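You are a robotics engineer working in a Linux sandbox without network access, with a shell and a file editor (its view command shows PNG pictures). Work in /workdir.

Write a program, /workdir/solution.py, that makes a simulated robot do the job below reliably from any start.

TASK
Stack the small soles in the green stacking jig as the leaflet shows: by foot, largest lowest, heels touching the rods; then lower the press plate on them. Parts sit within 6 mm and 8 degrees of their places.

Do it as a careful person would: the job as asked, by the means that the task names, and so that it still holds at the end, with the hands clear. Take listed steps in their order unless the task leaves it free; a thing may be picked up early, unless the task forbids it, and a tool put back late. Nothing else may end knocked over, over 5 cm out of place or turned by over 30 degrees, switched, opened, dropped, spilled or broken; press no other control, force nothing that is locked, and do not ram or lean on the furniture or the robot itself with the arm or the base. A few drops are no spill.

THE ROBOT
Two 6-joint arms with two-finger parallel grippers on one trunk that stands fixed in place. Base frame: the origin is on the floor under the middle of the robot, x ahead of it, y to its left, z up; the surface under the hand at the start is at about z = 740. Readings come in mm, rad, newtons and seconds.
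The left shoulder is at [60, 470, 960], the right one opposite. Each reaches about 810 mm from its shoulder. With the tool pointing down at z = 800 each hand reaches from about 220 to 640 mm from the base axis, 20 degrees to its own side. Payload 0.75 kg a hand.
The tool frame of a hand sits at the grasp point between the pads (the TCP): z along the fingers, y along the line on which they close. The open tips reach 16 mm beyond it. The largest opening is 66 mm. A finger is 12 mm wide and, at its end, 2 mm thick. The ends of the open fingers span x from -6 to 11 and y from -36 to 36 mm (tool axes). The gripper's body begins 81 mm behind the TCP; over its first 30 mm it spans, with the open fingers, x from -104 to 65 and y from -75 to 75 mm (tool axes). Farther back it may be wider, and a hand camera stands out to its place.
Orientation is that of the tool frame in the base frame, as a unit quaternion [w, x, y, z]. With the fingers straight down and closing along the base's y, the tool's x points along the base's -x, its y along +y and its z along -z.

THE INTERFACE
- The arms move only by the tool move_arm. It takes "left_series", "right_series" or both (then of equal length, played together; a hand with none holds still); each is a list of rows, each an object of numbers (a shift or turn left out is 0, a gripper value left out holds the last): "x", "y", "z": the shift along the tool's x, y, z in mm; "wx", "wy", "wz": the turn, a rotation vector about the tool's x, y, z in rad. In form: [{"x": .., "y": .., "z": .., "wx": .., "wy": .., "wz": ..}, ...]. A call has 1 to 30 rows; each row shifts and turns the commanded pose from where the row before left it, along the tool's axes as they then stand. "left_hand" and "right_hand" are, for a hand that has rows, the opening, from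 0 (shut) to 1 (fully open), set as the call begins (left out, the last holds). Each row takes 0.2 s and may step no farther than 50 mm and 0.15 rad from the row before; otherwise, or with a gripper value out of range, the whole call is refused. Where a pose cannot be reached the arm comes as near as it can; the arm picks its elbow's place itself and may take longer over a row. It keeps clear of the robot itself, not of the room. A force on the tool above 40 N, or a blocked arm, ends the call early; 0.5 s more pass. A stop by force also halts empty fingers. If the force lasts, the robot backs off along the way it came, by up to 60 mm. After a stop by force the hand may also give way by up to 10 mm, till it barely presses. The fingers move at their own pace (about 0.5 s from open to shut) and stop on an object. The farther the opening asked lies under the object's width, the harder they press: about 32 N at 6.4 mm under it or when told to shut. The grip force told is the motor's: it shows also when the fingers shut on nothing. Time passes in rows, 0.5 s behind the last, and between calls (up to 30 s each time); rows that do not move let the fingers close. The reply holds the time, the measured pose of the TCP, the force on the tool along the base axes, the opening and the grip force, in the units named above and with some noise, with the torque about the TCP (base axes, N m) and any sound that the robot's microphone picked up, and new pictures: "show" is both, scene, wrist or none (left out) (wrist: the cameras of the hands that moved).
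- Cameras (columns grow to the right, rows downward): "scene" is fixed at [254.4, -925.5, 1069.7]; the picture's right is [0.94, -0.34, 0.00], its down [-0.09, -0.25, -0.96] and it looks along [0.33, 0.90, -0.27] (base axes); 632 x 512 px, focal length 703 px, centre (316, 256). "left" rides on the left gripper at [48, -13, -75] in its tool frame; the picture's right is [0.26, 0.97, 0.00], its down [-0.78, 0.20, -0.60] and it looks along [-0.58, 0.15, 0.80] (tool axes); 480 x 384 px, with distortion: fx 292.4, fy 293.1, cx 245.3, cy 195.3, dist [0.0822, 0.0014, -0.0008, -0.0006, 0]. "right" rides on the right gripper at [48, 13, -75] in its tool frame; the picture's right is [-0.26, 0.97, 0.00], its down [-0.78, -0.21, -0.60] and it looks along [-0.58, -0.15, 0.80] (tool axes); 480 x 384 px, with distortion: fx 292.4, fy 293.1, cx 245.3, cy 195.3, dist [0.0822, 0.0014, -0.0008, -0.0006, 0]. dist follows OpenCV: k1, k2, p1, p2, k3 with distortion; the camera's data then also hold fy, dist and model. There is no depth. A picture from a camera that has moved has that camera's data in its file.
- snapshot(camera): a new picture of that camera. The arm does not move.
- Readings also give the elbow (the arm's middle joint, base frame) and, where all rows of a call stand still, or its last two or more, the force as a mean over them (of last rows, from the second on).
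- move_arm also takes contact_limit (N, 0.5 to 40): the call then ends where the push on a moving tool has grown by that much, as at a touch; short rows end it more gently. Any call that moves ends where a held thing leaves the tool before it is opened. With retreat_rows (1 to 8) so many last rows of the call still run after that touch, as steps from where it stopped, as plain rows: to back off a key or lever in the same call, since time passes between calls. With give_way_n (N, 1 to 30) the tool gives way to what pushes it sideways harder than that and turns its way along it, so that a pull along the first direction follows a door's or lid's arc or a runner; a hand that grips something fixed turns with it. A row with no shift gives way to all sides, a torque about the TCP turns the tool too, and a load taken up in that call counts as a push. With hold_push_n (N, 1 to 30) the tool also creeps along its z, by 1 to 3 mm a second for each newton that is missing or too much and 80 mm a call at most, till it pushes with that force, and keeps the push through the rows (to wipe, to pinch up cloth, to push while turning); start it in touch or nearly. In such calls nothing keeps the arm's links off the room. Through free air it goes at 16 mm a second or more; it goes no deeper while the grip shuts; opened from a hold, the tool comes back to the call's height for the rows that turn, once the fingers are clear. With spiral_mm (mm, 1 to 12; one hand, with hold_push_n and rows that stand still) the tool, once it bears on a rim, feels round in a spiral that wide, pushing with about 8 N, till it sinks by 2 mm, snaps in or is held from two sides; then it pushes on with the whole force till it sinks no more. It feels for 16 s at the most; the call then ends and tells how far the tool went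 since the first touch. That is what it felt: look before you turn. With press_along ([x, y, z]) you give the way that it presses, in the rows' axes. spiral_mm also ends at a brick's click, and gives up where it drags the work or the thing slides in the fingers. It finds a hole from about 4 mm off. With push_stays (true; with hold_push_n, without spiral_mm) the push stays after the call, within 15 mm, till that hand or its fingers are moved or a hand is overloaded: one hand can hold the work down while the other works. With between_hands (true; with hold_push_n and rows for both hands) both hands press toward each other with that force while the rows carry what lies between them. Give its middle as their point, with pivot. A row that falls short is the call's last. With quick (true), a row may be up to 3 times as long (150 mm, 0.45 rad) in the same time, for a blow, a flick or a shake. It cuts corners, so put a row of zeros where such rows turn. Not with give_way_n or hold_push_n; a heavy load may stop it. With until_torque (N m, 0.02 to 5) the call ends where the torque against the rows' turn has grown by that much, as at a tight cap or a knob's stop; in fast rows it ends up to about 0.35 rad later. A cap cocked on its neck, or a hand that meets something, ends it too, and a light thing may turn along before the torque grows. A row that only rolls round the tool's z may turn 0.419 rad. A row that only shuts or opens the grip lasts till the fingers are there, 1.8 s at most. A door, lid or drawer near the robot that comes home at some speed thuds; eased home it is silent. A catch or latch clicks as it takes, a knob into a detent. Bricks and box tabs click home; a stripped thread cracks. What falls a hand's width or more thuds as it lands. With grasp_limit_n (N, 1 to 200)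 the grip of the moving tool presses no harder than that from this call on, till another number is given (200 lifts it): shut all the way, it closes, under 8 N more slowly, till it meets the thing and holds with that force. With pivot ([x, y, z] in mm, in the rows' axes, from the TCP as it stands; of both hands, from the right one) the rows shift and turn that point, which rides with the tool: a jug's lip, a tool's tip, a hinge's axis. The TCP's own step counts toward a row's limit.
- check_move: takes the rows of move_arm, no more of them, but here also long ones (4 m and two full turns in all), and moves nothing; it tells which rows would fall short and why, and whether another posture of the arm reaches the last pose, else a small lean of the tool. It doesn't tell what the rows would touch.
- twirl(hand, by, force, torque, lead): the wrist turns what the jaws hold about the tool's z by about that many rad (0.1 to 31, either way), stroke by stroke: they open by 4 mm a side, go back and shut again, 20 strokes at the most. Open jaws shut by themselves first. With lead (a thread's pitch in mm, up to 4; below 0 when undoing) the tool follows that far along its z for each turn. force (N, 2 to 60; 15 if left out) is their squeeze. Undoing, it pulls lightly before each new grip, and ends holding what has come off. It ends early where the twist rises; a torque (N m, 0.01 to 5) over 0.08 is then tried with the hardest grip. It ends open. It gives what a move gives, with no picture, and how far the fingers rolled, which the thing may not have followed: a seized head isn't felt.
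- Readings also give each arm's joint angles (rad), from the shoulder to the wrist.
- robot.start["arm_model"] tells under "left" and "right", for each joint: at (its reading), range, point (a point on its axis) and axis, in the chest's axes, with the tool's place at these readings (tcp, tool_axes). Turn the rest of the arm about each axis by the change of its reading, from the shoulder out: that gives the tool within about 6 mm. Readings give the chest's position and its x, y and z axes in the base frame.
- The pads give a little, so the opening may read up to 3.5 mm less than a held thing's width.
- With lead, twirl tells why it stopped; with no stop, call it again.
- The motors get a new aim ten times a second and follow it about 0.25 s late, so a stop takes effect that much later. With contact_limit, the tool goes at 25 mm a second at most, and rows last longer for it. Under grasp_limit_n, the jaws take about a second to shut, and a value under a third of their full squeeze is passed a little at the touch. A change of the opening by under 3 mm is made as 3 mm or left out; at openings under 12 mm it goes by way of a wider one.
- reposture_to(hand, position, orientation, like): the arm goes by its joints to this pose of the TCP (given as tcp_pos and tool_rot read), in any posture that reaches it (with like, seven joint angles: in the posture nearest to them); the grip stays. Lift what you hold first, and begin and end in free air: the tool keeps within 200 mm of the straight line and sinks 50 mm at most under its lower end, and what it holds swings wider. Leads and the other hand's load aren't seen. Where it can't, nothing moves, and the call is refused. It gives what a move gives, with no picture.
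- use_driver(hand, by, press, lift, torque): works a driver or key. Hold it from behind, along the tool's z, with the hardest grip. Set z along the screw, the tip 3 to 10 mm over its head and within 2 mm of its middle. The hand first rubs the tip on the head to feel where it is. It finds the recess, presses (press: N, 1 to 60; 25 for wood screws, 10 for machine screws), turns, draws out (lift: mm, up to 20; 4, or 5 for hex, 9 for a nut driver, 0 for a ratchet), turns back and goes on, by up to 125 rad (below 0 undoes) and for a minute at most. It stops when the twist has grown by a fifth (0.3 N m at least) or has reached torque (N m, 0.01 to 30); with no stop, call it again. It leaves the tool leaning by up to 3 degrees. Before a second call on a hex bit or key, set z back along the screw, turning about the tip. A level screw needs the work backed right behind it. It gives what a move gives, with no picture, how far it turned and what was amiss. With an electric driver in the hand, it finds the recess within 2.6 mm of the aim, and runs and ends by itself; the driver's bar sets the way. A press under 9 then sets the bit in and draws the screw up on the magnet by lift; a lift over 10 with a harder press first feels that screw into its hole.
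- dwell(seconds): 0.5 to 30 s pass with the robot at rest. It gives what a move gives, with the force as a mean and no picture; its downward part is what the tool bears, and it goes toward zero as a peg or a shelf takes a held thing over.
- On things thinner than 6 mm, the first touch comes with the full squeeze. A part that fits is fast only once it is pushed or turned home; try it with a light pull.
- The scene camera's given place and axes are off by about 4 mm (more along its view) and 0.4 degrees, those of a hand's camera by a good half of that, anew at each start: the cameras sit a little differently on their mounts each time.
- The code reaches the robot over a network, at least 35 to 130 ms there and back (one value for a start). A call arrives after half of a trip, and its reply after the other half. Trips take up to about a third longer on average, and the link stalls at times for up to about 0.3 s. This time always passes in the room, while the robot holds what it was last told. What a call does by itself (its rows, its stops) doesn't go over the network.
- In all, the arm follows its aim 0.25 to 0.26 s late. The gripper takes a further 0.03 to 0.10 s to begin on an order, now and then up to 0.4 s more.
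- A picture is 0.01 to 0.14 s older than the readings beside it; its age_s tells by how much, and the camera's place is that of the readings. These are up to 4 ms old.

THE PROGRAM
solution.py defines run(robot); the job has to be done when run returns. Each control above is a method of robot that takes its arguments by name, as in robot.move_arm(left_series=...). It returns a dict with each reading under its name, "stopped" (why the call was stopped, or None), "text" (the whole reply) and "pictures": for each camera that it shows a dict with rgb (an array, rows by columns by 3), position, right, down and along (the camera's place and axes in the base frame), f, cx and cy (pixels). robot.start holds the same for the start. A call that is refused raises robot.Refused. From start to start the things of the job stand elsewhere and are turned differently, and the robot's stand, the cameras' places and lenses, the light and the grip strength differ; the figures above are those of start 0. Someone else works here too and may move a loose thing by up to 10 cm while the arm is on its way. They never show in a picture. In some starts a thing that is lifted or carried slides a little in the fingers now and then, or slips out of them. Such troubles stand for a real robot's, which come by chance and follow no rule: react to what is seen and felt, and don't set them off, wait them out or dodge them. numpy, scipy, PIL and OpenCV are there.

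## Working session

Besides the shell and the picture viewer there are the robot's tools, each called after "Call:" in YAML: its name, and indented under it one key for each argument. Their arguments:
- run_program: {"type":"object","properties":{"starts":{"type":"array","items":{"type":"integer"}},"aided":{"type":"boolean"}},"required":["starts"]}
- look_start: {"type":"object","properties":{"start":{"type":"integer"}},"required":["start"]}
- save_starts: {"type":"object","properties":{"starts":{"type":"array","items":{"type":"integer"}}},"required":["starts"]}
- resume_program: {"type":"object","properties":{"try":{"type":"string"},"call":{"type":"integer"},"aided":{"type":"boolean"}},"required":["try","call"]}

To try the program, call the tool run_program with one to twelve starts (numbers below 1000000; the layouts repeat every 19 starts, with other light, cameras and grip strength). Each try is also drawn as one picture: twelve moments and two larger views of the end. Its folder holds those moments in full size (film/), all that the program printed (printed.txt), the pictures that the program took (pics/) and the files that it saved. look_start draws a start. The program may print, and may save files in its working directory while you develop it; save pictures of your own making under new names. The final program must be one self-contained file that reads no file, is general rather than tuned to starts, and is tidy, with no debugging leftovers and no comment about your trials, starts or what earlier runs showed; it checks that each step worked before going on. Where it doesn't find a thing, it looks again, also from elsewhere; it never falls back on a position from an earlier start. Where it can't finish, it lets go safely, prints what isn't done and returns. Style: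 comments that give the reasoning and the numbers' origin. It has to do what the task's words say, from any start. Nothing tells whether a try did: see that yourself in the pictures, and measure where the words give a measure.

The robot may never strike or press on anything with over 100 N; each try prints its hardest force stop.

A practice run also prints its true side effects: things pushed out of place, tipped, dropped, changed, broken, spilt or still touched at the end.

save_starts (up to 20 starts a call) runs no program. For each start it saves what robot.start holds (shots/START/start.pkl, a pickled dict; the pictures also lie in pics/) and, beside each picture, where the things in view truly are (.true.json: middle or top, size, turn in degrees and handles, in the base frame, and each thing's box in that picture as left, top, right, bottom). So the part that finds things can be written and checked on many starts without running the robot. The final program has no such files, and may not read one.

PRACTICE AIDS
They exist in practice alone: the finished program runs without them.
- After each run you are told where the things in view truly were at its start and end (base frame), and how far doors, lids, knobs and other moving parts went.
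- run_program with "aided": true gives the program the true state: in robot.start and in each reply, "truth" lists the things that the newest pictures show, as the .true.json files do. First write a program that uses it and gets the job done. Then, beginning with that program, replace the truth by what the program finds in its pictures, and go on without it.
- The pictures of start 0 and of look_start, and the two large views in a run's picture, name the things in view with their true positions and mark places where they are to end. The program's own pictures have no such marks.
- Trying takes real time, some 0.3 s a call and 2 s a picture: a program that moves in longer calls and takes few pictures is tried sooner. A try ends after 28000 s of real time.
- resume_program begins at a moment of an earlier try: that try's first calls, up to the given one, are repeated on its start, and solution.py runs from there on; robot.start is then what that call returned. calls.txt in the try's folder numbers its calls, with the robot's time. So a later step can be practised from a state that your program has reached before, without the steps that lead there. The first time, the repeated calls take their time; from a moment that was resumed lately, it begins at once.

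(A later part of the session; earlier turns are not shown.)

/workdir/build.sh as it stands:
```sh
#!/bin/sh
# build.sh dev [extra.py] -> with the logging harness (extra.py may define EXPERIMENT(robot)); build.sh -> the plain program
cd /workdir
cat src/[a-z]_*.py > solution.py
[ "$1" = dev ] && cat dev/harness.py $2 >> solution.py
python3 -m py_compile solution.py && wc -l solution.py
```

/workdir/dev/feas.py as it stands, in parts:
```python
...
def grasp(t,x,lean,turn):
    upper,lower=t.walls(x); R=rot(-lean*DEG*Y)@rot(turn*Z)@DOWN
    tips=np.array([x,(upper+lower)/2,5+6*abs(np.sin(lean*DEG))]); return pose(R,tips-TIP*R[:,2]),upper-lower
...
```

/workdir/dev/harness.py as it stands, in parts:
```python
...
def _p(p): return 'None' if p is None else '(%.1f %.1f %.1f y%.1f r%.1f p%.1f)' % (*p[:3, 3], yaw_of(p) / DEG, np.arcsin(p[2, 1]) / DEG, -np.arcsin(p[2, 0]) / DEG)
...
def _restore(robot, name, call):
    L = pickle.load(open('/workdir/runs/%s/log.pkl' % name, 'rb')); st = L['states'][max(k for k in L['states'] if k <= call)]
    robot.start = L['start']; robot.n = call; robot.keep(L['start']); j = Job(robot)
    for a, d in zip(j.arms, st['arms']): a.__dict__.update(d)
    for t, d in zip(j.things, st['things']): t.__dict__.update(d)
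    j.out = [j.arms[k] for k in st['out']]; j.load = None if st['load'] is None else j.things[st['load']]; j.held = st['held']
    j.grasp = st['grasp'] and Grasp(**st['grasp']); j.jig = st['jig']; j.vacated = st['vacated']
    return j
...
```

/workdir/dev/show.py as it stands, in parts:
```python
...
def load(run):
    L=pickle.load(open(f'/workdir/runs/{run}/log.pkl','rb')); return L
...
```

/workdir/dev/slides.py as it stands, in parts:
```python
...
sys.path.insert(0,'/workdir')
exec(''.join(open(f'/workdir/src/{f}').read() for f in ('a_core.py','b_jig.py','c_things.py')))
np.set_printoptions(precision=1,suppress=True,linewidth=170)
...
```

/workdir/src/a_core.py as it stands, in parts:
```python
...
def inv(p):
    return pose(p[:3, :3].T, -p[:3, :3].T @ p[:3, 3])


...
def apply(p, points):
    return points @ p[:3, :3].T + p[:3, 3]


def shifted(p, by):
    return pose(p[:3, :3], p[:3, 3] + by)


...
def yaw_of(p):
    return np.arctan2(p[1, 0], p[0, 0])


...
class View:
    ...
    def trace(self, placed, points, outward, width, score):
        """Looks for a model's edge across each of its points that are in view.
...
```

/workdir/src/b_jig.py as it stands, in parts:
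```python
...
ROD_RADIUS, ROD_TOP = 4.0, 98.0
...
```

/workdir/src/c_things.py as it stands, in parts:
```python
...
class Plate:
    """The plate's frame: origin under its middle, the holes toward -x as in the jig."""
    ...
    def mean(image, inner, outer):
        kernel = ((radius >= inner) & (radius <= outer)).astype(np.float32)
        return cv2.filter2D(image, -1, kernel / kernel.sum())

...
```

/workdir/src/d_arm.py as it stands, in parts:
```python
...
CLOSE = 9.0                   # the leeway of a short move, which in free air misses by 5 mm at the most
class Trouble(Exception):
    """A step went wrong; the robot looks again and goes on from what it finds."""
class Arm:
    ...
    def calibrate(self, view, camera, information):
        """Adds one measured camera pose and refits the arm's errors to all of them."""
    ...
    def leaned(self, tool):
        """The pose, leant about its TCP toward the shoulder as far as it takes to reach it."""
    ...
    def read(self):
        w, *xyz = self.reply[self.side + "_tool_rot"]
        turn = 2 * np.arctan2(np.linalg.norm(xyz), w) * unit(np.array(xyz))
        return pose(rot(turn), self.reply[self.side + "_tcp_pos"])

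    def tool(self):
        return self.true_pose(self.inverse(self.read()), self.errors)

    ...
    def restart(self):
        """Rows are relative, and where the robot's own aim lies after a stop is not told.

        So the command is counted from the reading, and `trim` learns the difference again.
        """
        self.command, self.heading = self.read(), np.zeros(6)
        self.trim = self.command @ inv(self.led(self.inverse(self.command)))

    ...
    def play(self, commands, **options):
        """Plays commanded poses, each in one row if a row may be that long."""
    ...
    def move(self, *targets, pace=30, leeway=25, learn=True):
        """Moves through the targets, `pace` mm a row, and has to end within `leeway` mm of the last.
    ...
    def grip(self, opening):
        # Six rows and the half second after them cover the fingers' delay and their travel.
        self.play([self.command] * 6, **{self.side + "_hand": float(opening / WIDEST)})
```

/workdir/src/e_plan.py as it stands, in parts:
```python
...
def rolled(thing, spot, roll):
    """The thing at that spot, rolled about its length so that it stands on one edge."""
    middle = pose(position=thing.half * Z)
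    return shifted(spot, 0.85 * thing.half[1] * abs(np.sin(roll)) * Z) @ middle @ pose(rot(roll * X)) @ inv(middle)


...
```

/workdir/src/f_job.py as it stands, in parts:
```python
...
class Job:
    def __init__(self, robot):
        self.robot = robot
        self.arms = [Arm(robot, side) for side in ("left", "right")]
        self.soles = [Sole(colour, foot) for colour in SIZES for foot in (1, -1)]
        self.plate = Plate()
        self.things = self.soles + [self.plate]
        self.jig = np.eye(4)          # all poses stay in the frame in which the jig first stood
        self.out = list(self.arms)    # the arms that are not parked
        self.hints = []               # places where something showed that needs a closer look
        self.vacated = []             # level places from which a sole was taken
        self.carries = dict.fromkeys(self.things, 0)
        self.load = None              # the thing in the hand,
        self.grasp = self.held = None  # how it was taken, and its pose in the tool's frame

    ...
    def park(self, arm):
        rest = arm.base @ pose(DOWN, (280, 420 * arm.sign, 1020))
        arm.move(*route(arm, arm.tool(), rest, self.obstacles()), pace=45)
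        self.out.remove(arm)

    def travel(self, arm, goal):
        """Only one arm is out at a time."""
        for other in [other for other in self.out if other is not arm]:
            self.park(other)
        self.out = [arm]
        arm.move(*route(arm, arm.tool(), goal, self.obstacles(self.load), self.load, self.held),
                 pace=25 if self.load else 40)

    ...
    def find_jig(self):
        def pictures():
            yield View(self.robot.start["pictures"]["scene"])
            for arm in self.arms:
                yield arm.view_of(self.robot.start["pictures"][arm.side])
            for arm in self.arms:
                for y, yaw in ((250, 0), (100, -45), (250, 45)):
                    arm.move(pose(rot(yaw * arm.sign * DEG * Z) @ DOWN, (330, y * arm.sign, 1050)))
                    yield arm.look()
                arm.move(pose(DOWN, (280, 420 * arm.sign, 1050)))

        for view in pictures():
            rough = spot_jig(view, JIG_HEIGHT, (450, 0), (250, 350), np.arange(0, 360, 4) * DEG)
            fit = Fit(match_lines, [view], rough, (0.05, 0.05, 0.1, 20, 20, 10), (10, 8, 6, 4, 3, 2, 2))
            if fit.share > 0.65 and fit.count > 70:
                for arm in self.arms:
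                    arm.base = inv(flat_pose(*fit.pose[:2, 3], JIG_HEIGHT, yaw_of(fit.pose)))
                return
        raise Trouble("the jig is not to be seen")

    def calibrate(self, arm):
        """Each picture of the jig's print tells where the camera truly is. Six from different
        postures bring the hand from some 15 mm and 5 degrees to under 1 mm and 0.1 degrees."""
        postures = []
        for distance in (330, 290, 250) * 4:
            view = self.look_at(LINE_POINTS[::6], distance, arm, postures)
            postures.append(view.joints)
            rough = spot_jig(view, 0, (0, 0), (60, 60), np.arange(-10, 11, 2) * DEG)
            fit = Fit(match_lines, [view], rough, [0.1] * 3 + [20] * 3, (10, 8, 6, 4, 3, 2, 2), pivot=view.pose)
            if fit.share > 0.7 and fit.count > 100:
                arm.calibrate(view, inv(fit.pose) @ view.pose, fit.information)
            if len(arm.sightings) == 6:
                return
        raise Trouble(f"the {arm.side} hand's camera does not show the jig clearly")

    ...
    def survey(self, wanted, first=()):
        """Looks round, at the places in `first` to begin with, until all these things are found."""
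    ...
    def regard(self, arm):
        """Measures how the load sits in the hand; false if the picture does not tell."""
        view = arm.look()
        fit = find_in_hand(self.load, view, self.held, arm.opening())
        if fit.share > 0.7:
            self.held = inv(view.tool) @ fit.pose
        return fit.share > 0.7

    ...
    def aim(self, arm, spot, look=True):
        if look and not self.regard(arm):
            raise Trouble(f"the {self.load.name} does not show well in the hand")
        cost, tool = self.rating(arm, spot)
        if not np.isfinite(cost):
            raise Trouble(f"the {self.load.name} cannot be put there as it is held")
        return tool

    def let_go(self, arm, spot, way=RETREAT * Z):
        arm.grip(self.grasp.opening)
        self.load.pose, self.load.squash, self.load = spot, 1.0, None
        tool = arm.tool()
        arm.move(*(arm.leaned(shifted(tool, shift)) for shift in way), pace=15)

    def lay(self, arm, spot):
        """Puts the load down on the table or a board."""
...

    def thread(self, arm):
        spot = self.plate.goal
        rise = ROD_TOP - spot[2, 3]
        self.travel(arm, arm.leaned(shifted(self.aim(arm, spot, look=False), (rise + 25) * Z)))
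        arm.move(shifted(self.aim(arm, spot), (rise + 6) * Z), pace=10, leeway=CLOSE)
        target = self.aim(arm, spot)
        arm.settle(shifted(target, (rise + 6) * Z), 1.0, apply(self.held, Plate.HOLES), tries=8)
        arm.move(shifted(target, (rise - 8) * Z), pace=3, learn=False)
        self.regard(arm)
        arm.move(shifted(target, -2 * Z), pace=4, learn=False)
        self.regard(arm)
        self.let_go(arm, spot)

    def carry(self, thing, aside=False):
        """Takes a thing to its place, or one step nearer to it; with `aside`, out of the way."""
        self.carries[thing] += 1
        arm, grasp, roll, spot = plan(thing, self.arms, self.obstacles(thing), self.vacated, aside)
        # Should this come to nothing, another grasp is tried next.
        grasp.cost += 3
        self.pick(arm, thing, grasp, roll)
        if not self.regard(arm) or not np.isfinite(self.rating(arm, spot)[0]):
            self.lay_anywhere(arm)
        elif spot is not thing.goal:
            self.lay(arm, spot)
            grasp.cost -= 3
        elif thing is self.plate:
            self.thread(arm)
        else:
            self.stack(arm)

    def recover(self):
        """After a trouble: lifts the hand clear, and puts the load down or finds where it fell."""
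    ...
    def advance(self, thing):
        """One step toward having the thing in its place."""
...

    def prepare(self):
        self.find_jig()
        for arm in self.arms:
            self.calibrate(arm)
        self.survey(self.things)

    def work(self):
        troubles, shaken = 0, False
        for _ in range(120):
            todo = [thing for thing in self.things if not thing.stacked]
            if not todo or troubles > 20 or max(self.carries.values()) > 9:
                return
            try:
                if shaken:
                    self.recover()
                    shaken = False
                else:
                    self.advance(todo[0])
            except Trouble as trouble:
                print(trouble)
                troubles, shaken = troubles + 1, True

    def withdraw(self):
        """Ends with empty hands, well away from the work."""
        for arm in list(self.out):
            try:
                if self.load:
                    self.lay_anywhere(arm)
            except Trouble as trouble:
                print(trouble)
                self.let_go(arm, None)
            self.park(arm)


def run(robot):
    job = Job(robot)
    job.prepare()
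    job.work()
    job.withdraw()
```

```bash
cd /workdir && cp -r src src_017 && python3 dev/sum.py 017; for r in 0 10 3 11; do grep "PLAN press" -A40 runs/017_start$r/trace.txt | grep -A12 "mv . thread" | grep -v settle | tail -9 | cut -c1-170; echo; done
```

```text
017_start0 gL:r> gL:lr-9 =(-1,-2,-2°) gR:l> gR:r =(-1,0,0°) rL:r> rL:lr-9 rL:l {199 slide -3 -1 -9 -2 1 1 s0.93}r-8 =(-1,-0,0°) rR:l> rR:r =(-1,0,1°) bL:lr-9 =(-1,-2,-2°) bR:l> bR:r =(-0,2,2°) yL:lr-9 yL:lr-6 =(-2,-0,-0°) yR:r =(-2,0,1°) pP:r =(-0,0,-0°)
017_start10 gL:r> gL:l =(-1,-1,-0°) gR:lr-12 =(-0,-3,-1°) rL:r> rL:l =(-1,1,1°) rR:lr-12 =(-0,-2,-1°) bL:l =(-0,-1,-0°) bR:l> bR:lr-15 =(-1,-2,-1°) yL:l =(-1,-0,-1°) yR:r> yR:lr-12 =(-1,-1,-0°) pP:r> pP:l =(-1,1,0°)
017_start11 gL:r> gL:l =(-1,-0,0°) gR:lr-12 =(-1,-0,0°) rL:r> rL:l =(-1,-1,-1°) rR:l> {175 slide -10 -1 -3 -1 0 -16 s0.65} rR:r =(-1,2,2°) bL:l =(-1,-1,-1°) bR:l> bR:rr3 =(-1,1,2°) yL:l =(-2,-1,-1°) yR:r =(-0,1,1°) pP:l =(-1,1,0°)
017_start3 gL:r> gL:lr-3 =(-1,-0,-0°) gR:l> gR:r {142 slide 7 0 0 -0 -0 0 s0.96} [146 the green-dot right sole cannot be put there as it is held] =(-1,0,-0°) gR:r gR:rr6 =(0,3,1°) rL:r> rL:lr-3 =(-0,-2,-1°) rR:l> rR:rr9 =(-0,1,-0°) bL:lr-3 =(-1,-0,-0°) bR:l> bR:rr6 bR:rr3 =(-1,-3,-3°) yL:l =(-2,-0,-1°) yR:rr6 =(-2,1,1°) pP:r =(-1,-0,0°)
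449   816       mv r thread [-50.  -0.  99.] miss [0.6 0.2 3.5] [ 0.4  0.1 -0.2] F [0.8, 0.6, -1.1] o 29.0 st574
450   816    fit regard press plate v120 n47 s0.84 sc34 (-55.3 -0.3 77.6 y-0.2 r0.6 p0.2) d(0.1 0.1 0.1 y-0.1 r-0.2 p-0.2) true(-55 0 78.0 y0 t1)
450   816 LETGO press plate goal (0.5 0.2 1.6 y-0.3 r0.4 p0.1)
452   821       mv r let_go [-50.  -0. 162.] miss [0.4 1.3 5.4] [ 0.7 -0.4  0.3] F [-0.2, 0.5, -2.2] o 47.0 st586
454   825       mv r travel [-53. -15. 206.] miss [-0.1 -1.4 -1.5] [-0.3  0.4 -0.2] F [7.3, 8.3, 1.7] o 66.0 st592
455   825    fit track press plate v121 n118 s0.90 sc78 (-55.2 -0.1 74.5 y-0.2 r0.1 p-0.4) d(0.0 -0.1 -1.5 y-0.1 r0.1 p-0.4) true(-55 0 76.0 y0 t0)
455   825    fit level press plate v121 n117 s0.89 sc73 (-55.2 0.0 74.5 y-0.2 r0.0 p-0.0) d(-0.0 0.1 -0.1 y0.0 r-0.1 p0.4) true(-55 0 76.0 y0 t0)
455   825 CHECK press plate ok (-0.0 0.0 -1.5 y-0.1 r0.0 p-0.0) jig (-0.4 -0.1 0.0 y-0.0 r0.0 p-0.0)
457   836       mv r park [-254. -386.  266.] miss [-0.4 -0.1 -0.3] [ 0.3 -0.3 -0.3] F [2.6, 0.5, 0.4] o 66.0 st347

407   725       mv l thread [-51.  -1. 100.] miss [-1.1  0.8  1.8] [-0.2 -0.  -0.1] F [0.1, -1.1, 0.0] o 29.2 st573
408   725    fit regard press plate v108 n41 s0.93 sc29 (-55.4 1.4 75.6 y-0.0 r-0.0 p0.3) d(0.1 0.1 -0.1 y-0.1 r0.1 p-0.0) true(-56 1 76.0 y0 t0)
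408   725 LETGO press plate goal (-1.1 0.9 -0.4 y0.0 r-0.0 p0.3)
410   729       mv l let_go [-51.   1. 161.] miss [0.8 1.2 0.9] [ 0.   0.1 -0.2] F [1.7, -1.8, -0.9] o 47.2 st583
412   733       mv l travel [-80. -34. 197.] miss [-2.7 -1.5 -0.2] [-0.5  0.1 -0.1] F [3.6, -3.8, -1.0] o 66.0 st540
413   733    fit track press plate v109 n137 s0.93 sc113 (-55.5 1.4 74.8 y0.3 r0.1 p0.0) d(-0.7 1.1 -1.2 y0.4 r0.1 p0.0) true(-56 1 76.0 y0 t0)
413   733    fit level press plate v109 n136 s0.92 sc112 (-55.5 1.4 74.8 y0.3 r0.0 p0.0) d(-0.0 0.0 0.0 y-0.0 r-0.1 p-0.0) true(-56 1 76.0 y0 t0)
413   733 CHECK press plate ok (-0.7 1.1 -1.2 y0.4 r0.0 p0.0) jig (0.1 0.2 0.0 y-0.1 r0.0 p-0.0)
414   740       mv l park [-267.  344.  266.] miss [-0.3 -0.7  1.8] [ 0.1 -0.1  0.1] F [2.4, -0.4, 1.0] o 66.0 st342

517   920       mv r thread [-51.   0. 101.] miss [-1.3  0.9  3.8] [0.2 0.1 0.1] F [-2.3, -2.3, -1.1] o 29.3 st582
518   920    fit regard press plate v136 n67 s0.85 sc45 (-56.2 0.3 77.8 y-0.0 r0.2 p-0.2) d(-0.0 -0.0 -0.2 y0.0 r0.0 p-0.2) true(-56 0 78.0 y0 t1)
518   920 LETGO press plate goal (-1.3 1.2 1.8 y0.0 r0.4 p-0.2)
520   924       mv r let_go [-51.   2. 162.] miss [-0.1  0.9  8.6] [ 0.7 -0.5 -0. ] F [0.0, 1.2, -2.4] o 47.3 st592
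522   928       mv r travel [-77.  18. 196.] miss [-2.7  0.7 -0.2] [0.3 0.3 0.3] F [5.4, 8.9, 0.2] o 66.0 st591
523   928    fit track press plate v137 n141 s0.95 sc123 (-55.8 -0.2 75.1 y0.1 r-0.1 p0.1) d(-1.1 -0.1 -0.9 y0.0 r-0.1 p0.1) true(-56 0 76.0 y0 t0)
523   928    fit level press plate v137 n141 s0.95 sc122 (-55.8 -0.2 75.1 y0.1 r-0.0 p0.0) d(0.0 -0.0 0.0 y0.0 r0.1 p-0.1) true(-56 0 76.0 y0 t0)
523   928 CHECK press plate ok (-1.1 -0.1 -0.9 y0.1 r-0.0 p0.0) jig (0.1 -0.1 0.0 y0.0 r0.0 p-0.0)
524   935       mv r park [-254. -441.  266.] miss [0.2 1.6 3.8] [-0.  -0.4 -0.3] F [2.4, 1.0, 0.4] o 66.0 st346

366   655       mv l thread [-51.   1. 100.] miss [ 4.2 -1.7 14.8] [-1.4 -0.3  0.8] F [-3.2, 2.5, 9.0] o 28.6 st552
367   655    fit regard press plate v104 n46 s1.00 sc34 (-53.5 -1.3 91.5 y-0.2 r0.2 p6.2) d(-2.6 0.9 2.4 y-0.7 r1.6 p6.5) true(-52 -1 92.0 y0 t6)
367   655 LETGO press plate goal (1.7 -1.5 15.3 y-0.1 r0.1 p6.2)
369   659       mv l let_go [-47.  -1. 169.] miss [ 0.6 -0.2  9. ] [-0.8 -0.6  0.1] F [0.3, -0.5, -2.7] o 46.6 st568
371   662       mv l travel [-76. -27. 200.] miss [-2.  -3.3 -0.1] [-0.1  0.2 -0.1] F [5.3, -6.9, 1.0] o 65.8 st537
372   662    fit track press plate v105 n141 s0.95 sc125 (-55.8 0.9 75.2 y-0.0 r0.2 p-0.1) d(-0.9 1.0 -0.8 y0.0 r0.2 p-0.1) true(-56 1 76.0 y0 t0)
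372   662    fit level press plate v105 n141 s0.95 sc122 (-55.8 0.9 75.2 y-0.0 r0.0 p-0.0) d(-0.0 0.0 0.0 y-0.0 r-0.2 p0.1) true(-56 1 76.0 y0 t0)
372   662 CHECK press plate ok (-0.9 1.0 -0.8 y0.0 r0.0 p-0.0) jig (-0.2 -0.2 0.0 y-0.0 r0.0 p-0.0)
373   669       mv l park [-216.  411.  266.] miss [ 3.6  1.4 -1.2] [-0.3 -0.2  0.2] F [2.9, -0.3, 1.1] o 65.8 st335
```

View /workdir/runs/017_start0/film.png

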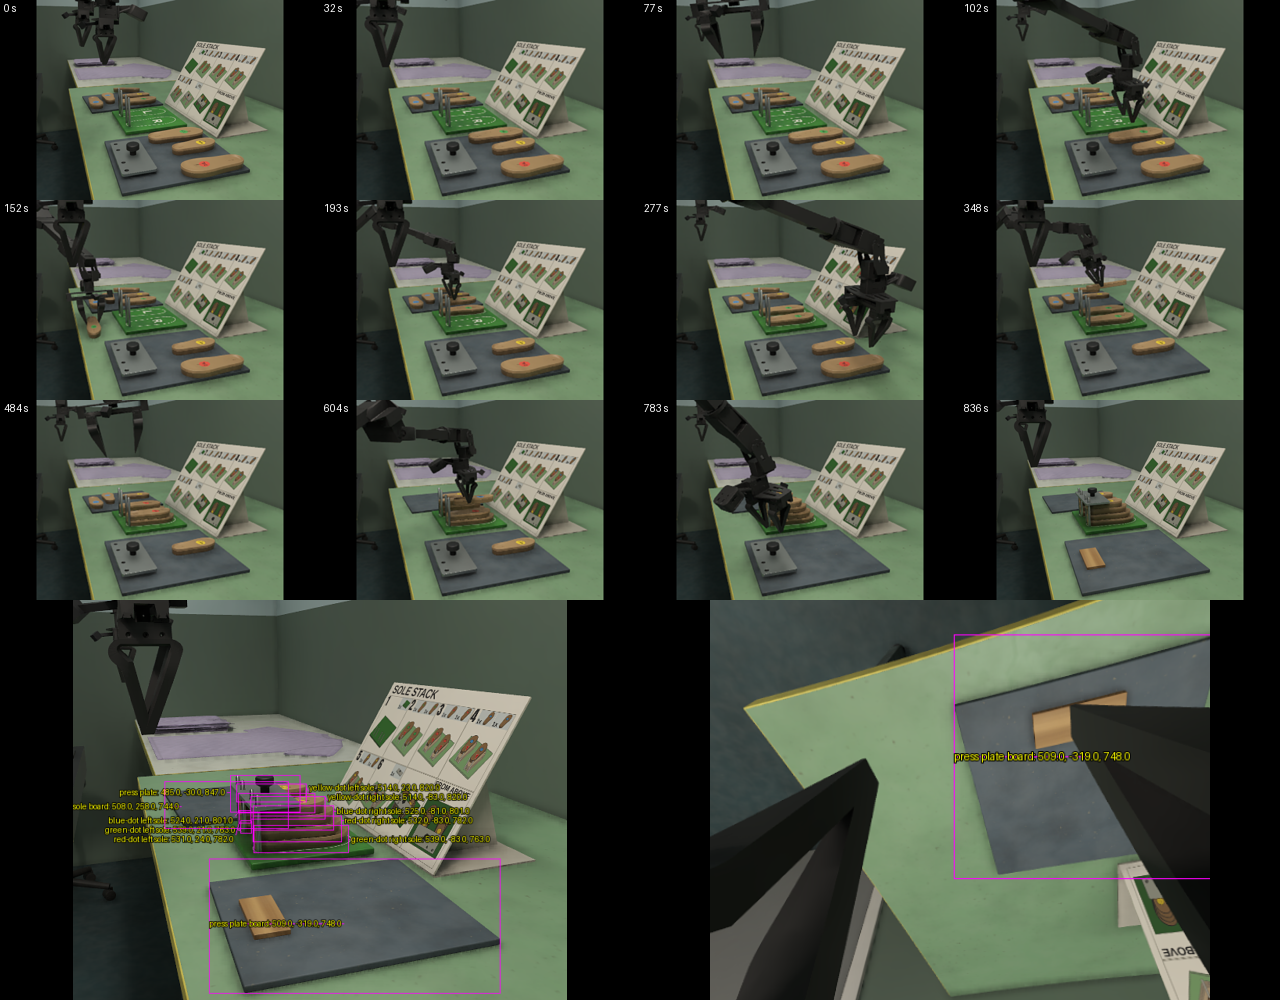

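```bash
cd /workdir && grep "PLAN press" -A40 runs/017_start11/trace.txt | grep -A16 "mv . thread" | head -14 | cut -c1-170; echo; awk '$1>=140 && $1<=160' runs/017_start3/trace.txt | cut -c1-190 | head -24
```

```text
361   650       mv l thread [-51.   1. 129.] miss [-4.  -0.6 -5.4] [ 0.3  0.1 -0.2] F [3.7, -2.6, -2.1] o 29.5 st557
362   650    fit regard press plate v102 n45 s0.90 sc32 (-59.8 -0.3 98.5 y-0.1 r0.3 p-0.0) d(-0.0 -0.0 -0.0 y0.0 r-0.1 p-0.1) true(-60 0 99.0 y0 t0)
363   651       mv l settle [-51.   1. 130.] miss [-0.8  0.2  0.4] [ 0.1 -0.2 -0.1] F [-2.8, 2.7, -4.5] o 29.5 st558
364   653       mv l thread [-51.   1. 116.] miss [ 2.  -1.2  7.7] [-0.6 -0.6 -0. ] F [0.5, -0.5, -1.0] o 29.5 st555
365   653    fit regard press plate v103 n48 s0.94 sc35 (-53.1 -1.7 97.6 y-0.1 r-0.7 p-0.7) d(-0.0 -0.1 0.1 y0.0 r-0.1 p-0.1) true(-53 -1 98.0 y0 t1)
366   655       mv l thread [-51.   1. 100.] miss [ 4.2 -1.7 14.8] [-1.4 -0.3  0.8] F [-3.2, 2.5, 9.0] o 28.6 st552
367   655    fit regard press plate v104 n46 s1.00 sc34 (-53.5 -1.3 91.5 y-0.2 r0.2 p6.2) d(-2.6 0.9 2.4 y-0.7 r1.6 p6.5) true(-52 -1 92.0 y0 t6)
367   655 LETGO press plate goal (1.7 -1.5 15.3 y-0.1 r0.1 p6.2)
369   659       mv l let_go [-47.  -1. 169.] miss [ 0.6 -0.2  9. ] [-0.8 -0.6  0.1] F [0.3, -0.5, -2.7] o 46.6 st568
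371   662       mv l travel [-76. -27. 200.] miss [-2.  -3.3 -0.1] [-0.1  0.2 -0.1] F [5.3, -6.9, 1.0] o 65.8 st537
372   662    fit track press plate v105 n141 s0.95 sc125 (-55.8 0.9 75.2 y-0.0 r0.2 p-0.1) d(-0.9 1.0 -0.8 y0.0 r0.2 p-0.1) true(-56 1 76.0 y0 t0)
372   662    fit level press plate v105 n141 s0.95 sc122 (-55.8 0.9 75.2 y-0.0 r0.0 p-0.0) d(-0.0 0.0 0.0 y-0.0 r-0.2 p0.1) true(-56 1 76.0 y0 t0)
372   662 CHECK press plate ok (-0.9 1.0 -0.8 y0.0 r0.0 p-0.0) jig (-0.2 -0.2 0.0 y-0.0 r0.0 p-0.0)
373   669       mv l park [-216.  411.  266.] miss [ 3.6  1.4 -1.2] [-0.3 -0.2  0.2] F [2.9, -0.3, 1.1] o 65.8 st335

141   259       mv r pick [-199.  -43.   52.] miss [-0.4 -0.9 -3. ] [-0.4  0.1 -0.1] F [0.2, -0.1, -4.0] o 37.0 st504
142   259    fit regard green-dot right sole v40 n43 s0.96 sc37 (-190.8 -9.2 27.3 y75.4 r-0.3 p1.0) d(6.6 0.2 0.5 y-0.3 r-0.1 p0.2) true(-191 -8 28.5 y76 t0)
145   276       mv r travel [-13. -55.  47.] miss [1.4 1.5 5.4] [ 0.3 -0.3 -0.2] F [-3.8, -3.4, 0.1] o 37.0 st595
146   276    fit regard green-dot right sole v41 n42 s0.98 sc38 (26.6 -50.6 34.7 y0.3 r7.3 p-3.3) d(0.9 0.3 0.5 y0.3 r1.0 p0.1) true(25 -52 35.5 y1 t8)
146   276 TROUBLE the green-dot right sole cannot be put there as it is held
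148   279       mv r recover [-11. -53.  77.] miss [-2.3 -1.8 -5.5] [-0.5  0.7  0.1] F [3.5, 3.9, -1.8] o 37.0 st595
149   280       mv r recover [-14. -55.  96.] miss [2.  1.6 2.4] [ 0.1 -0.3 -0.2] F [1.1, 0.9, -2.9] o 37.0 st595
150   280    fit regard green-dot right sole v42 n43 s0.98 sc37 (24.8 -50.1 80.8 y-0.1 r7.8 p-5.0) d(-1.8 0.0 -0.5 y-0.2 r-0.2 p-1.2) true(25 -52 82.5 y1 t8)
153   296       mv r travel [-173.  -50.   38.] miss [-0.8 -1.6 -1.1] [ 0.2 -0.2  0.5] F [-0.7, 0.1, 1.7] o 37.0 st515
154   296    fit regard green-dot right sole v43 n46 s1.00 sc42 (-175.0 -18.1 14.4 y90.4 r-0.2 p0.1) d(-0.8 -0.0 -0.6 y0.0 r0.1 p0.3) true(-175 -16 16.5 y91 t1)
155   297       mv r lay [-173.  -50.   18.] miss [0.1 0.6 0.9] [ 0.  -0.2  0.1] F [-3.4, -4.0, 1.3] o 37.0 st514
156   299       mv r lay [-173.  -50.    6.] miss [1.2 2.1 2.5] [ 0.4 -0.4 -0.1] F [0.1, -1.0, 1.1] o 37.0 st513
156   299 LETGO green-dot right sole relay (2.3 -1.5 0.8 y-0.1 r-0.4 p-0.4)
158   303       mv r let_go [-172.  -47.   68.] miss [-1.1  1.7 -1.3] [-0.1  0.4  0. ] F [0.5, 0.8, -2.8] o 66.0 st517
160   312       mv r travel [  6.  21. 131.] miss [-0.5 -3.3  0.6] [-0.1 -0.3 -0.2] F [1.3, 0.9, 0.9] o 66.0 st591
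```

```bash
cd /workdir && cat > dev/rolls.py <<'E'
import sys,re,glob,numpy as np
nums=lambda s:[float(x) for x in re.findall(r'-?\d+\.\d',s)]
G={'green':-1.3,'red':-8.8,'blue':-16.6,'yellow':-24.9}
R=[]
for run in [r for a in sys.argv[1:] for r in sorted(glob.glob(f'/workdir/runs/{a}*'))]:
    let=None
    for l in open(run+'/trace.txt'):
        w=l.split()
        if w[2]=='LETGO': let=(nums(l.split('(')[1]),w[3],w[4]) if 'goal' in l and 'sole' in l else None
        if let and w[2]=='fit' and w[3] in('track','level') and w[4]==let[1] and w[5]==let[2]: p=nums(l.split('(')[1])
        if let and w[2] in('PLAN','CHECK'):
            foot=1 if let[2]=='left' else -1; g=G[let[1].split('-')[0]]
            R.append([foot,list(G).index(let[1].split('-')[0]),*let[0],p[0]-g,p[1]-53.5*foot,p[3]]); let=None
R=np.array(R); R=R[np.argsort(R[:,6])]
np.set_printoptions(precision=1,suppress=True,linewidth=170)
if len(R)<45: print('foot lvl  x y z yaw roll pitch -> x y yaw'); print(R)
for lo,hi in((-20,-10.5),(-10.5,-4.5),(-4.5,-2),(-2,2),(2,4.5),(4.5,20)):
    S=R[(R[:,6]>=lo)&(R[:,6]<hi)]
    if len(S): print(lo,hi,len(S),'letgo',S[:,2:8].mean(0),'final',S[:,8:].mean(0),'sd',S[:,8:].std(0),'max',abs(S[:,8:]).max(0))
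for f in(1,-1):
    S=R[(abs(R[:,6])<2.5)&(R[:,0]==f)]; print('foot',f,len(S),S[:,2:8].mean(0),S[:,8:].mean(0),S[:,8:].std(0))
E
python3 dev/rolls.py 017
```

```text
foot lvl  x y z yaw roll pitch -> x y yaw
[[ -1.    2.   -2.9  -2.6   2.4   0.3 -14.9  -0.1  -0.7  -2.   -1.3]
 [ -1.    0.   -1.8  -3.7  10.4  -0.2 -12.5  -0.3  -0.3  -2.2  -1. ]
 [ -1.    1.   -2.7  -2.5   6.5  -0.1 -12.2  -0.4  -0.3  -1.5  -0.9]
 [ -1.    3.   -3.5  -2.1   4.6  -0.  -12.2  -0.1  -1.4  -1.1  -0.4]
 [ -1.    0.   -4.5  -1.1   4.4  -0.1 -11.7  -0.1  -1.4   0.1   0.5]
 [  1.    3.   -0.5  -3.2   4.5   0.   -9.3  -0.3   0.1  -2.9  -2.8]
 [  1.    0.   -3.4  -2.3   4.9  -0.1  -9.1  -0.1  -0.8  -1.7  -1.6]
 [  1.    1.   -4.1  -2.4   2.8   0.4  -9.   -0.1  -1.2  -5.8  -6. ]
 [  1.    2.   -3.1  -1.1   2.7   0.3  -8.8  -0.   -1.2  -1.9  -2.2]
 [  1.    1.   -4.8  -0.9   0.5   0.1  -8.5   0.3  -1.1  -0.1   0.4]
 [  1.    3.   -2.9  -0.9   1.5   0.4  -6.2  -0.2  -1.9  -0.2  -0.3]
 [  1.    1.   -2.7  -2.6   2.8  -0.   -3.   -0.2  -0.3  -1.8  -1.1]
 [  1.    2.   -3.2  -0.2   2.5   0.1  -2.7  -0.1  -1.1  -0.3  -0.3]
 [  1.    0.   -2.7  -0.5   2.   -0.2  -2.6  -0.3  -1.5   0.   -0. ]
 [  1.    3.   -2.6  -1.5   2.   -0.1  -0.6  -0.2  -1.7  -0.8  -1.3]
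 [  1.    3.   -3.5  -0.9   3.3  -0.1  -0.4   0.   -0.8  -0.6  -0.7]
 [  1.    2.   -0.6  -1.3   1.8   0.1  -0.3  -0.3   0.   -0.3  -0.1]
 [  1.    0.   -2.9  -0.6   0.4  -0.5  -0.3  -0.2  -1.2  -0.4  -0.5]
 [  1.    0.   -1.2   0.1   4.7  -0.3  -0.3  -0.4  -1.2  -0.1   0.2]
 [  1.    1.   -1.6  -1.    1.2   0.1  -0.2  -0.4  -1.   -1.1  -0.8]
 [ -1.    3.   -2.7   1.    2.3   0.    0.   -0.   -2.4   0.3   1.1]
 [  1.    1.   -3.4   0.2   2.5  -0.   -0.   -0.1  -1.    0.8   0.8]
 [ -1.    0.   -3.6  -0.    0.9  -0.1   0.1  -0.   -1.5  -0.2   0.3]
 [ -1.    1.   -2.9   0.3   3.3  -0.1   0.1  -0.3  -1.6  -0.2   0.8]
 [ -1.    1.   -3.2   0.5   0.8   0.4   0.1  -0.   -1.2   1.5   1.6]
 [ -1.    3.   -2.3  -0.3   1.8  -0.4   0.1   0.1  -0.7   0.4   0.9]
 [  1.    3.   -3.8  -0.3  -0.4  -0.3   0.1  -0.4  -2.   -0.2  -0.6]
 [  1.    2.   -4.1   0.2  -5.1  -0.2   0.2   0.1  -0.6  -0.5  -0.7]
 [ -1.    2.   -0.7   3.    1.5   0.3   0.7  -0.6  -0.6   1.7   2.3]
 [ -1.    2.   -4.8  -0.5   1.7   0.    2.8  -0.   -1.3   1.4   1.5]
 [ -1.    2.   -3.    0.   -1.2   0.2   3.2   0.1  -0.9  -3.   -3.1]
 [ -1.    3.   -3.7   1.7   0.9  -0.1   6.    0.2  -2.    0.4   1.2]
 [ -1.    0.   -0.6   3.8   4.7   0.1   6.2  -0.4   0.4   2.8   1.2]
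 [ -1.    2.   -2.    4.    3.7   0.    6.4  -0.7  -1.1   2.6   3.5]
 [ -1.    1.   -0.7   1.6   3.6  -0.1   9.3  -0.2   0.2   1.1  -0. ]]
-20 -10.5 5 letgo [ -3.1  -2.4   5.7  -0.  -12.7  -0.2] final [-0.8 -1.3 -0.6] sd [0.5 0.8 0.6] max [1.4 2.2 1.3]
-10.5 -4.5 6 letgo [-3.1 -1.8  2.8  0.2 -8.5 -0.1] final [-1.  -2.1 -2.1] sd [0.6 1.9 2.1] max [1.9 5.8 6. ]
-4.5 -2 3 letgo [-2.9 -1.1  2.4 -0.  -2.8 -0.2] final [-1.  -0.7 -0.5] sd [0.5 0.8 0.5] max [1.5 1.8 1.1]
-2 2 15 letgo [-2.6 -0.   1.4 -0.1 -0.  -0.2] final [-1.2  0.   0.2] sd [0.6 0.8 1. ] max [2.4 1.7 2.3]
2 4.5 2 letgo [-3.9 -0.2  0.2  0.1  3.   0.1] final [-1.1 -0.8 -0.8] sd [0.2 2.2 2.3] max [1.3 3.  3.1]
4.5 20 4 letgo [-1.8  2.8  3.2 -0.   7.  -0.3] final [-0.6  1.7  1.5] sd [1.  1.  1.3] max [2.  2.8 3.5]
foot 1 9 [-2.6 -0.6  1.2 -0.1 -0.2 -0.2] [-1.1 -0.4 -0.4] [0.6 0.5 0.6]
foot -1 6 [-2.6  0.8  1.8  0.   0.2 -0.1] [-1.3  0.6  1.2] [0.6 0.8 0.6]
```

```bash
cd /workdir
cat > dev/exp_plate.py <<'E'


def EXPERIMENT(robot):
    job = _restore(robot, RUN, CALL); arm = job.out[0]; spot = job.plate.goal; rise = ROD_TOP - spot[2, 3]
    def state(): return inv(spot) @ arm.tool() @ job.held
    def holes():
        e = apply(state(), Plate.HOLES) - Plate.HOLES
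        return '(%.1f %.1f|%.1f %.1f z%.1f)' % (*e[0, :2], *e[3, :2], e[:, 2].mean() - rise)
    for k in range(4):
        target = job.aim(arm, spot); s = 'steps '
        arm.move(shifted(target, (rise + 30) * Z), pace=10)
        for h in (22, 16, 11, 7, 3):
            arm.move(shifted(target, (rise + h) * Z), pace=4); s += holes()
        for h in (-4, -11, -18, -24):
            arm.move(shifted(target, (rise + h) * Z), pace=4, learn=False); s += holes()
        job.regard(arm); print(s, _p(state()), arm.reply[arm.side + '_force'])
        arm.move(shifted(target, (rise + 20) * Z), pace=5, learn=False)
    for off in ((0, 0), (2.5, -1.5), (-2.5, 1.5), (0, 3.5)):
        target = job.aim(arm, spot); s = 'spiral '
        arm.move(shifted(target, (rise + 30) * Z), pace=10)
        for h in (20, 11, 4):
            arm.move(shifted(target, (*off, rise + h)), pace=4)
        s += holes()
        arm.play([arm.command] * 3, hold_push_n=8, spiral_mm=5, press_along=(-arm.tool()[2, :3]).tolist())
        text = arm.reply['text']; arm.restart()
        job.regard(arm); print(s, holes(), _p(state()), arm.reply[arm.side + '_force'], 't', arm.reply['time_s'])
        with open('texts.txt', 'a') as f: print(text, file=f)
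        for h in (10, 20): arm.move(shifted(target, (rise + h) * Z), pace=5, leeway=99)
E
(echo "RUN, CALL = '017_start11', 359"; cat dev/exp_plate.py) > /tmp/e.py; ./build.sh dev /tmp/e.py; awk '$1>=357 && $1<=361' runs/017_start11/trace.txt | cut -c1-120; sed -n 357,362p runs/017_start11/calls.txt | cut -c1-100
```

```text
1535 solution.py
357   645       mv l pick [-170. -129.   65.] miss [ 1.2 -1.1  0.4] [-0.1 -0.2  0. ] F [4.4, -8.1, -4.5] o 29.5 st575
358   645    fit regard press plate v100 n47 s0.92 sc35 (-172.8 -132.5 39.8 y-7.9 r-5.5 p-0.6) d(0.5 -1.2 1.1 y0.2 r-0.6
359   648       mv l travel [-51.   1. 148.] miss [ 3.5  3.9 -4.8] [0.3 0.7 0.5] F [5.6, -5.8, -3.3] o 29.5 st562
360   648    fit regard press plate v101 n45 s0.90 sc33 (-52.2 4.1 118.2 y0.5 r0.4 p0.7) d(0.0 0.1 -0.1 y-0.1 r-0.0 p0.0
361   650       mv l thread [-51.   1. 129.] miss [-4.  -0.6 -5.4] [ 0.3  0.1 -0.2] F [3.7, -2.6, -2.1] o 29.5 st557
357 644.9 s move_arm
358 645.1 s snapshot
359 648.5 s move_arm
360 648.6 s snapshot
361 649.8 s move_arm
362 649.9 s snapshot
```

Call:
resume_program:
  try: "017_start11"
  call: 359
  aided: true

```text
start 11: the program ran to its end; ended at 721 s after 58 calls; force stops 0; side effects: stack plate is still touched; picture: runs/018_start11/film.png
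truly, at the start (base frame, mm): red-dot right sole middle [482.0, 448.0, 758.0], turned 2.0 degrees; yellow-dot left sole middle [530.0, 310.0, 758.0], turned -91.0 degrees; green-dot right sole middle [516.0, 222.0, 758.0], turned -89.0 degrees; blue-dot left sole middle [408.0, 315.0, 758.0], turned -1.0 degrees; green-dot left sole middle [509.0, -186.0, 758.0], turned -92.0 degrees; yellow-dot right sole middle [520.0, -275.0, 758.0], turned -89.0 degrees; red-dot left sole middle [504.0, -389.0, 758.0], turned -62.0 degrees; blue-dot right sole middle [342.0, 262.0, 758.0], turned -178.0 degrees; press plate middle [316.0, -109.0, 765.0], turned -98.0 degrees; press plate board middle [450.0, -270.0, 748.0], turned -94.0 degrees; stacking jig middle [490.0, 20.0, 796.0], turned -90.0 degrees; sole board middle [460.0, 307.0, 744.0], turned -87.0 degrees
truly, at the end (base frame, mm): red-dot right sole middle [481.0, -32.0, 782.0], turned -88.0 degrees; yellow-dot left sole middle [465.0, 73.0, 817.0], turned -91.0 degrees; green-dot right sole middle [488.0, -33.0, 763.0], turned -89.0 degrees; blue-dot left sole middle [474.0, 73.0, 800.0], turned -91.0 degrees; green-dot left sole middle [489.0, 74.0, 763.0], turned -90.0 degrees; yellow-dot right sole middle [466.0, -33.0, 817.0], turned -89.0 degrees; red-dot left sole middle [484.0, 72.0, 782.0], turned -91.0 degrees; blue-dot right sole middle [474.0, -32.0, 800.0], turned -88.0 degrees; press plate middle [436.0, 19.0, 842.0], turned -90.0 degrees; stacking jig middle [490.0, 20.0, 796.0], turned -90.0 degrees; stacking leaflet middle [741.0, 65.0, 873.0], turned -89.0 degrees; sole board middle [460.0, 307.0, 744.0], turned -87.0 degrees; press plate board middle [450.0, -270.0, 748.0], turned -94.0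 degrees
steps (-1.1 0.8|-1.6 0.8 z22.5)(0.6 -0.2|0.5 -0.2 z19.3)(-0.6 0.4|-0.5 0.4 z7.8)(-0.9 0.2|-0.8 0.2 z7.1)(1.3 -0.8|2.2 -0.8 z5.4)(0.6 -0.3|0.7 -0.3 z-4.2)(0.5 -0.3|0.7 -0.3 z-11.7)(0.4 -0.0|0.1 -0.0 z-17.0)(0.5 0.1|0.1 0.1 z-22.1) (0.3 -0.1 0.0 y-0.2 r-0.2 p-0.1) [0.2, 0.4, 1.8]
steps (0.1 -1.1|0.6 -1.1 z21.2)(-0.8 -0.1|-1.3 -0.1 z14.5)(-1.2 0.6|-2.1 0.6 z9.1)(0.5 -0.6|0.5 -0.6 z6.6)(-0.6 0.5|-1.0 0.5 z1.4)(0.7 0.3|0.9 0.3 z2.8)(1.2 -0.9|1.8 -0.9 z-4.0)(0.4 -0.9|0.4 -0.9 z-12.2)(1.1 -0.9|0.9 -0.9 z-18.5) (1.0 -1.0 3.6 y0.0 r-0.5 p-0.0) [0.4, -0.1, -0.3]
steps (0.8 -0.8|1.3 -0.7 z24.8)(-0.4 -0.1|-0.5 -0.1 z18.2)(-0.4 0.1|-0.3 0.1 z11.6)(0.8 -1.0|0.2 -1.0 z8.0)(-1.0 -0.1|-1.5 -0.1 z2.3)(-0.4 -1.2|-0.1 -1.2 z-3.7)(0.7 -0.7|1.1 -0.7 z-11.0)(1.5 0.7|1.3 0.7 z-18.0)(0.9 0.8|1.2 0.8 z-23.1) (1.1 0.8 -1.0 y0.1 r0.1 p-0.1) [0.5, -0.6, 2.5]
steps (1.0 -0.6|1.5 -0.6 z23.1)(0.3 -0.6|-0.2 -0.6 z15.9)(-0.0 -0.8|0.2 -0.8 z14.0)(-1.0 0.2|-0.5 0.2 z6.0)(-0.7 0.0|-0.2 0.0 z4.5)(-0.1 -0.1|-0.2 -0.1 z-3.2)(0.3 -0.4|0.1 -0.4 z-9.0)(0.5 -0.6|-0.1 -0.6 z-17.7)(0.4 -1.1|-0.1 -1.1 z-23.2) (0.2 -1.1 -1.1 y-0.2 r0.1 p-0.2) [1.0, -0.9, 3.5]
Traceback (most recent call last):
  File "solution.py", line 1503, in run
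    try: (EXPERIMENT if 'EXPERIMENT' in globals() else _run)(SPY)
         ~~~~~~~~~~~~~~~~~~~~~~~~~~~~~~~~~~~~~~~~~~~~~~~~~~~^^^^^
  File "solution.py", line 1531, in EXPERIMENT
    arm.play([arm.command] * 3, hold_push_n=8, spiral_mm=5, press_along=(-arm.tool()[2, :3]).tolist())
    ~~~~~~~~^^^^^^^^^^^^^^^^^^^^^^^^^^^^^^^^^^^^^^^^^^^^^^^^^^^^^^^^^^^^^^^^^^^^^^^^^^^^^^^^^^^^^^^^^^
  File "solution.py", line 1470, in play
    try: _play(s, commands, **k)
         ~~~~~^^^^^^^^^^^^^^^^^^
  File "solution.py", line 740, in play
    raise Trouble(f"the {self.side} arm stopped: {self.reply['stopped']}")
<run_path>.Trouble: the left arm stopped: stopped in row 3 (left hand): it sank and bears again, or is held from two sides; the commanded pose is now the measured one

calls 417 sim 721 real 49
```

```bash
cd /workdir && cat > dev/ed.py <<'E'
def sub(path, pairs):
    s=open(path).read()
    for a,b in pairs:
        assert s.count(a)==1,(path,a,s.count(a))
        s=s.replace(a,b)
    open(path,'w').write(s)
def between(path,a,b):
    s=open(path).read(); i=s.index(a); return s[i:s.index(b,i)] if b else s[i:]
A,B,C,D,E,F=('/workdir/src/'+n for n in('a_core.py','b_jig.py','c_things.py','d_arm.py','e_plan.py','f_job.py'))
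E
python3 - <<'EOF'
exec(open('/workdir/dev/ed.py').read())
sub(F,[(between(F,'    def thread(','    def carry('),'''    def thread(self, arm):
        """Lowers the plate over the rods. Its holes have 1 mm of play, and the rods' tips catch 2 mm more.

        A joint that turns back sticks at first, which throws the hand aside. So the plate comes
        from well above, in short moves of which each corrects the one before.
        """
        spot = self.plate.goal
        rise = ROD_TOP - spot[2, 3]

        def at(height):
            return arm.leaned(shifted(target, (rise + height) * Z))

        target = self.aim(arm, spot, look=False)
        self.travel(arm, at(30))
        for _ in range(4):
            target = self.aim(arm, spot)
            for height in (22, 16, 11, 7, 3):
                arm.move(at(height), pace=4, leeway=CLOSE)
            arm.move(at(-11), pace=3, learn=False)
            self.regard(arm)
            if apply(arm.tool() @ self.held, Plate.HOLES)[:, 2].max() < ROD_TOP - 3:
                arm.move(at(-rise - 3), pace=3, learn=False)
                self.let_go(arm, spot)
                return
            arm.move(at(30), pace=8)
        raise Trouble("the plate does not go over the rods")

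'''),
(between(F,'    def prepare(',None),'''    def prepare(self):
        if not self.found_jig:
            self.find_jig()
        for arm in self.arms:
            self.calibrate(arm)
        self.survey(self.things)
        self.ready = True

    def todo(self):
        return [thing for thing in self.things if not thing.stacked]

    def work(self):
        """A clean job takes some 25 steps and two carries a part; the limits end a hopeless one."""
        troubles, shaken = 0, False
        for _ in range(150):
            if not self.todo() or troubles > 20 or max(self.carries.values()) > 10:
                return
            try:
                if shaken:
                    self.recover()
                    shaken = False
                elif not self.ready:
                    self.prepare()
                else:
                    self.advance(self.todo()[0])
            except Trouble as trouble:
                print(trouble)
                troubles, shaken = troubles + 1, True

    def withdraw(self):
        """Ends with empty hands, well away from the work."""
        def release(arm):
            self.travel(arm, arm.leaned(shifted(rolled(self.load, self.load.pose, 0) @ inv(self.held), 5 * Z)))

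        for arm in list(self.out):
            for step in (self.lay_anywhere, self.put_back, lambda arm: self.let_go(arm, None), self.park):
                try:
                    if self.load or step == self.park:
                        step(arm)
                except Trouble as trouble:
                    print(trouble)


def run(robot):
    job = Job(robot)
    job.work()
    job.withdraw()
    if job.todo():
        print("Not done. Not in place:", ", ".join(thing.name for thing in job.todo()))
    else:
        print("The soles are stacked and the press plate lies on them.")
'''),
("        self.out = list(self.arms) ","        self.found_jig = self.ready = False\n        self.out = list(self.arms) "),
("yaw_of(fit.pose)))\n                return\n","yaw_of(fit.pose)))\n                self.found_jig = True\n                return\n"),
("""        for distance in (330, 290, 250) * 4:
""","""        for distance in (330, 290, 250) * 4:
            if len(arm.sightings) == 6:
                return
"""),
("""            if len(arm.sightings) == 6:
                return
        raise Trouble(f"the {arm.side} hand's""","""        if len(arm.sightings) < 4:
            raise Trouble(f"the {arm.side} hand's"""),
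])
sub(F,[(between(F,'        def release(arm):','\n\ndef run('),'''        for arm in list(self.out):
            # A load for which no free spot serves goes back where it came from, or is let go at last.
            ways = [self.lay_anywhere, lambda arm: self.lay(arm, self.load.pose), lambda arm: self.let_go(arm, None)]
            for _ in range(5):
                try:
                    if self.load:
                        ways.pop(0)(arm)
                    self.park(arm)
                    break
                except Trouble as trouble:
                    print(trouble)
''')])
sub(F,[("""        arm.grip(self.grasp.opening)
        self.load.pose, self.load.squash, self.load = spot, 1.0, None
""","""        self.load.pose, self.load.squash, self.load = spot, 1.0, None
        arm.grip(self.grasp.opening)
""")])
EOF
./build.sh dev
```

```text
1536 solution.py
```

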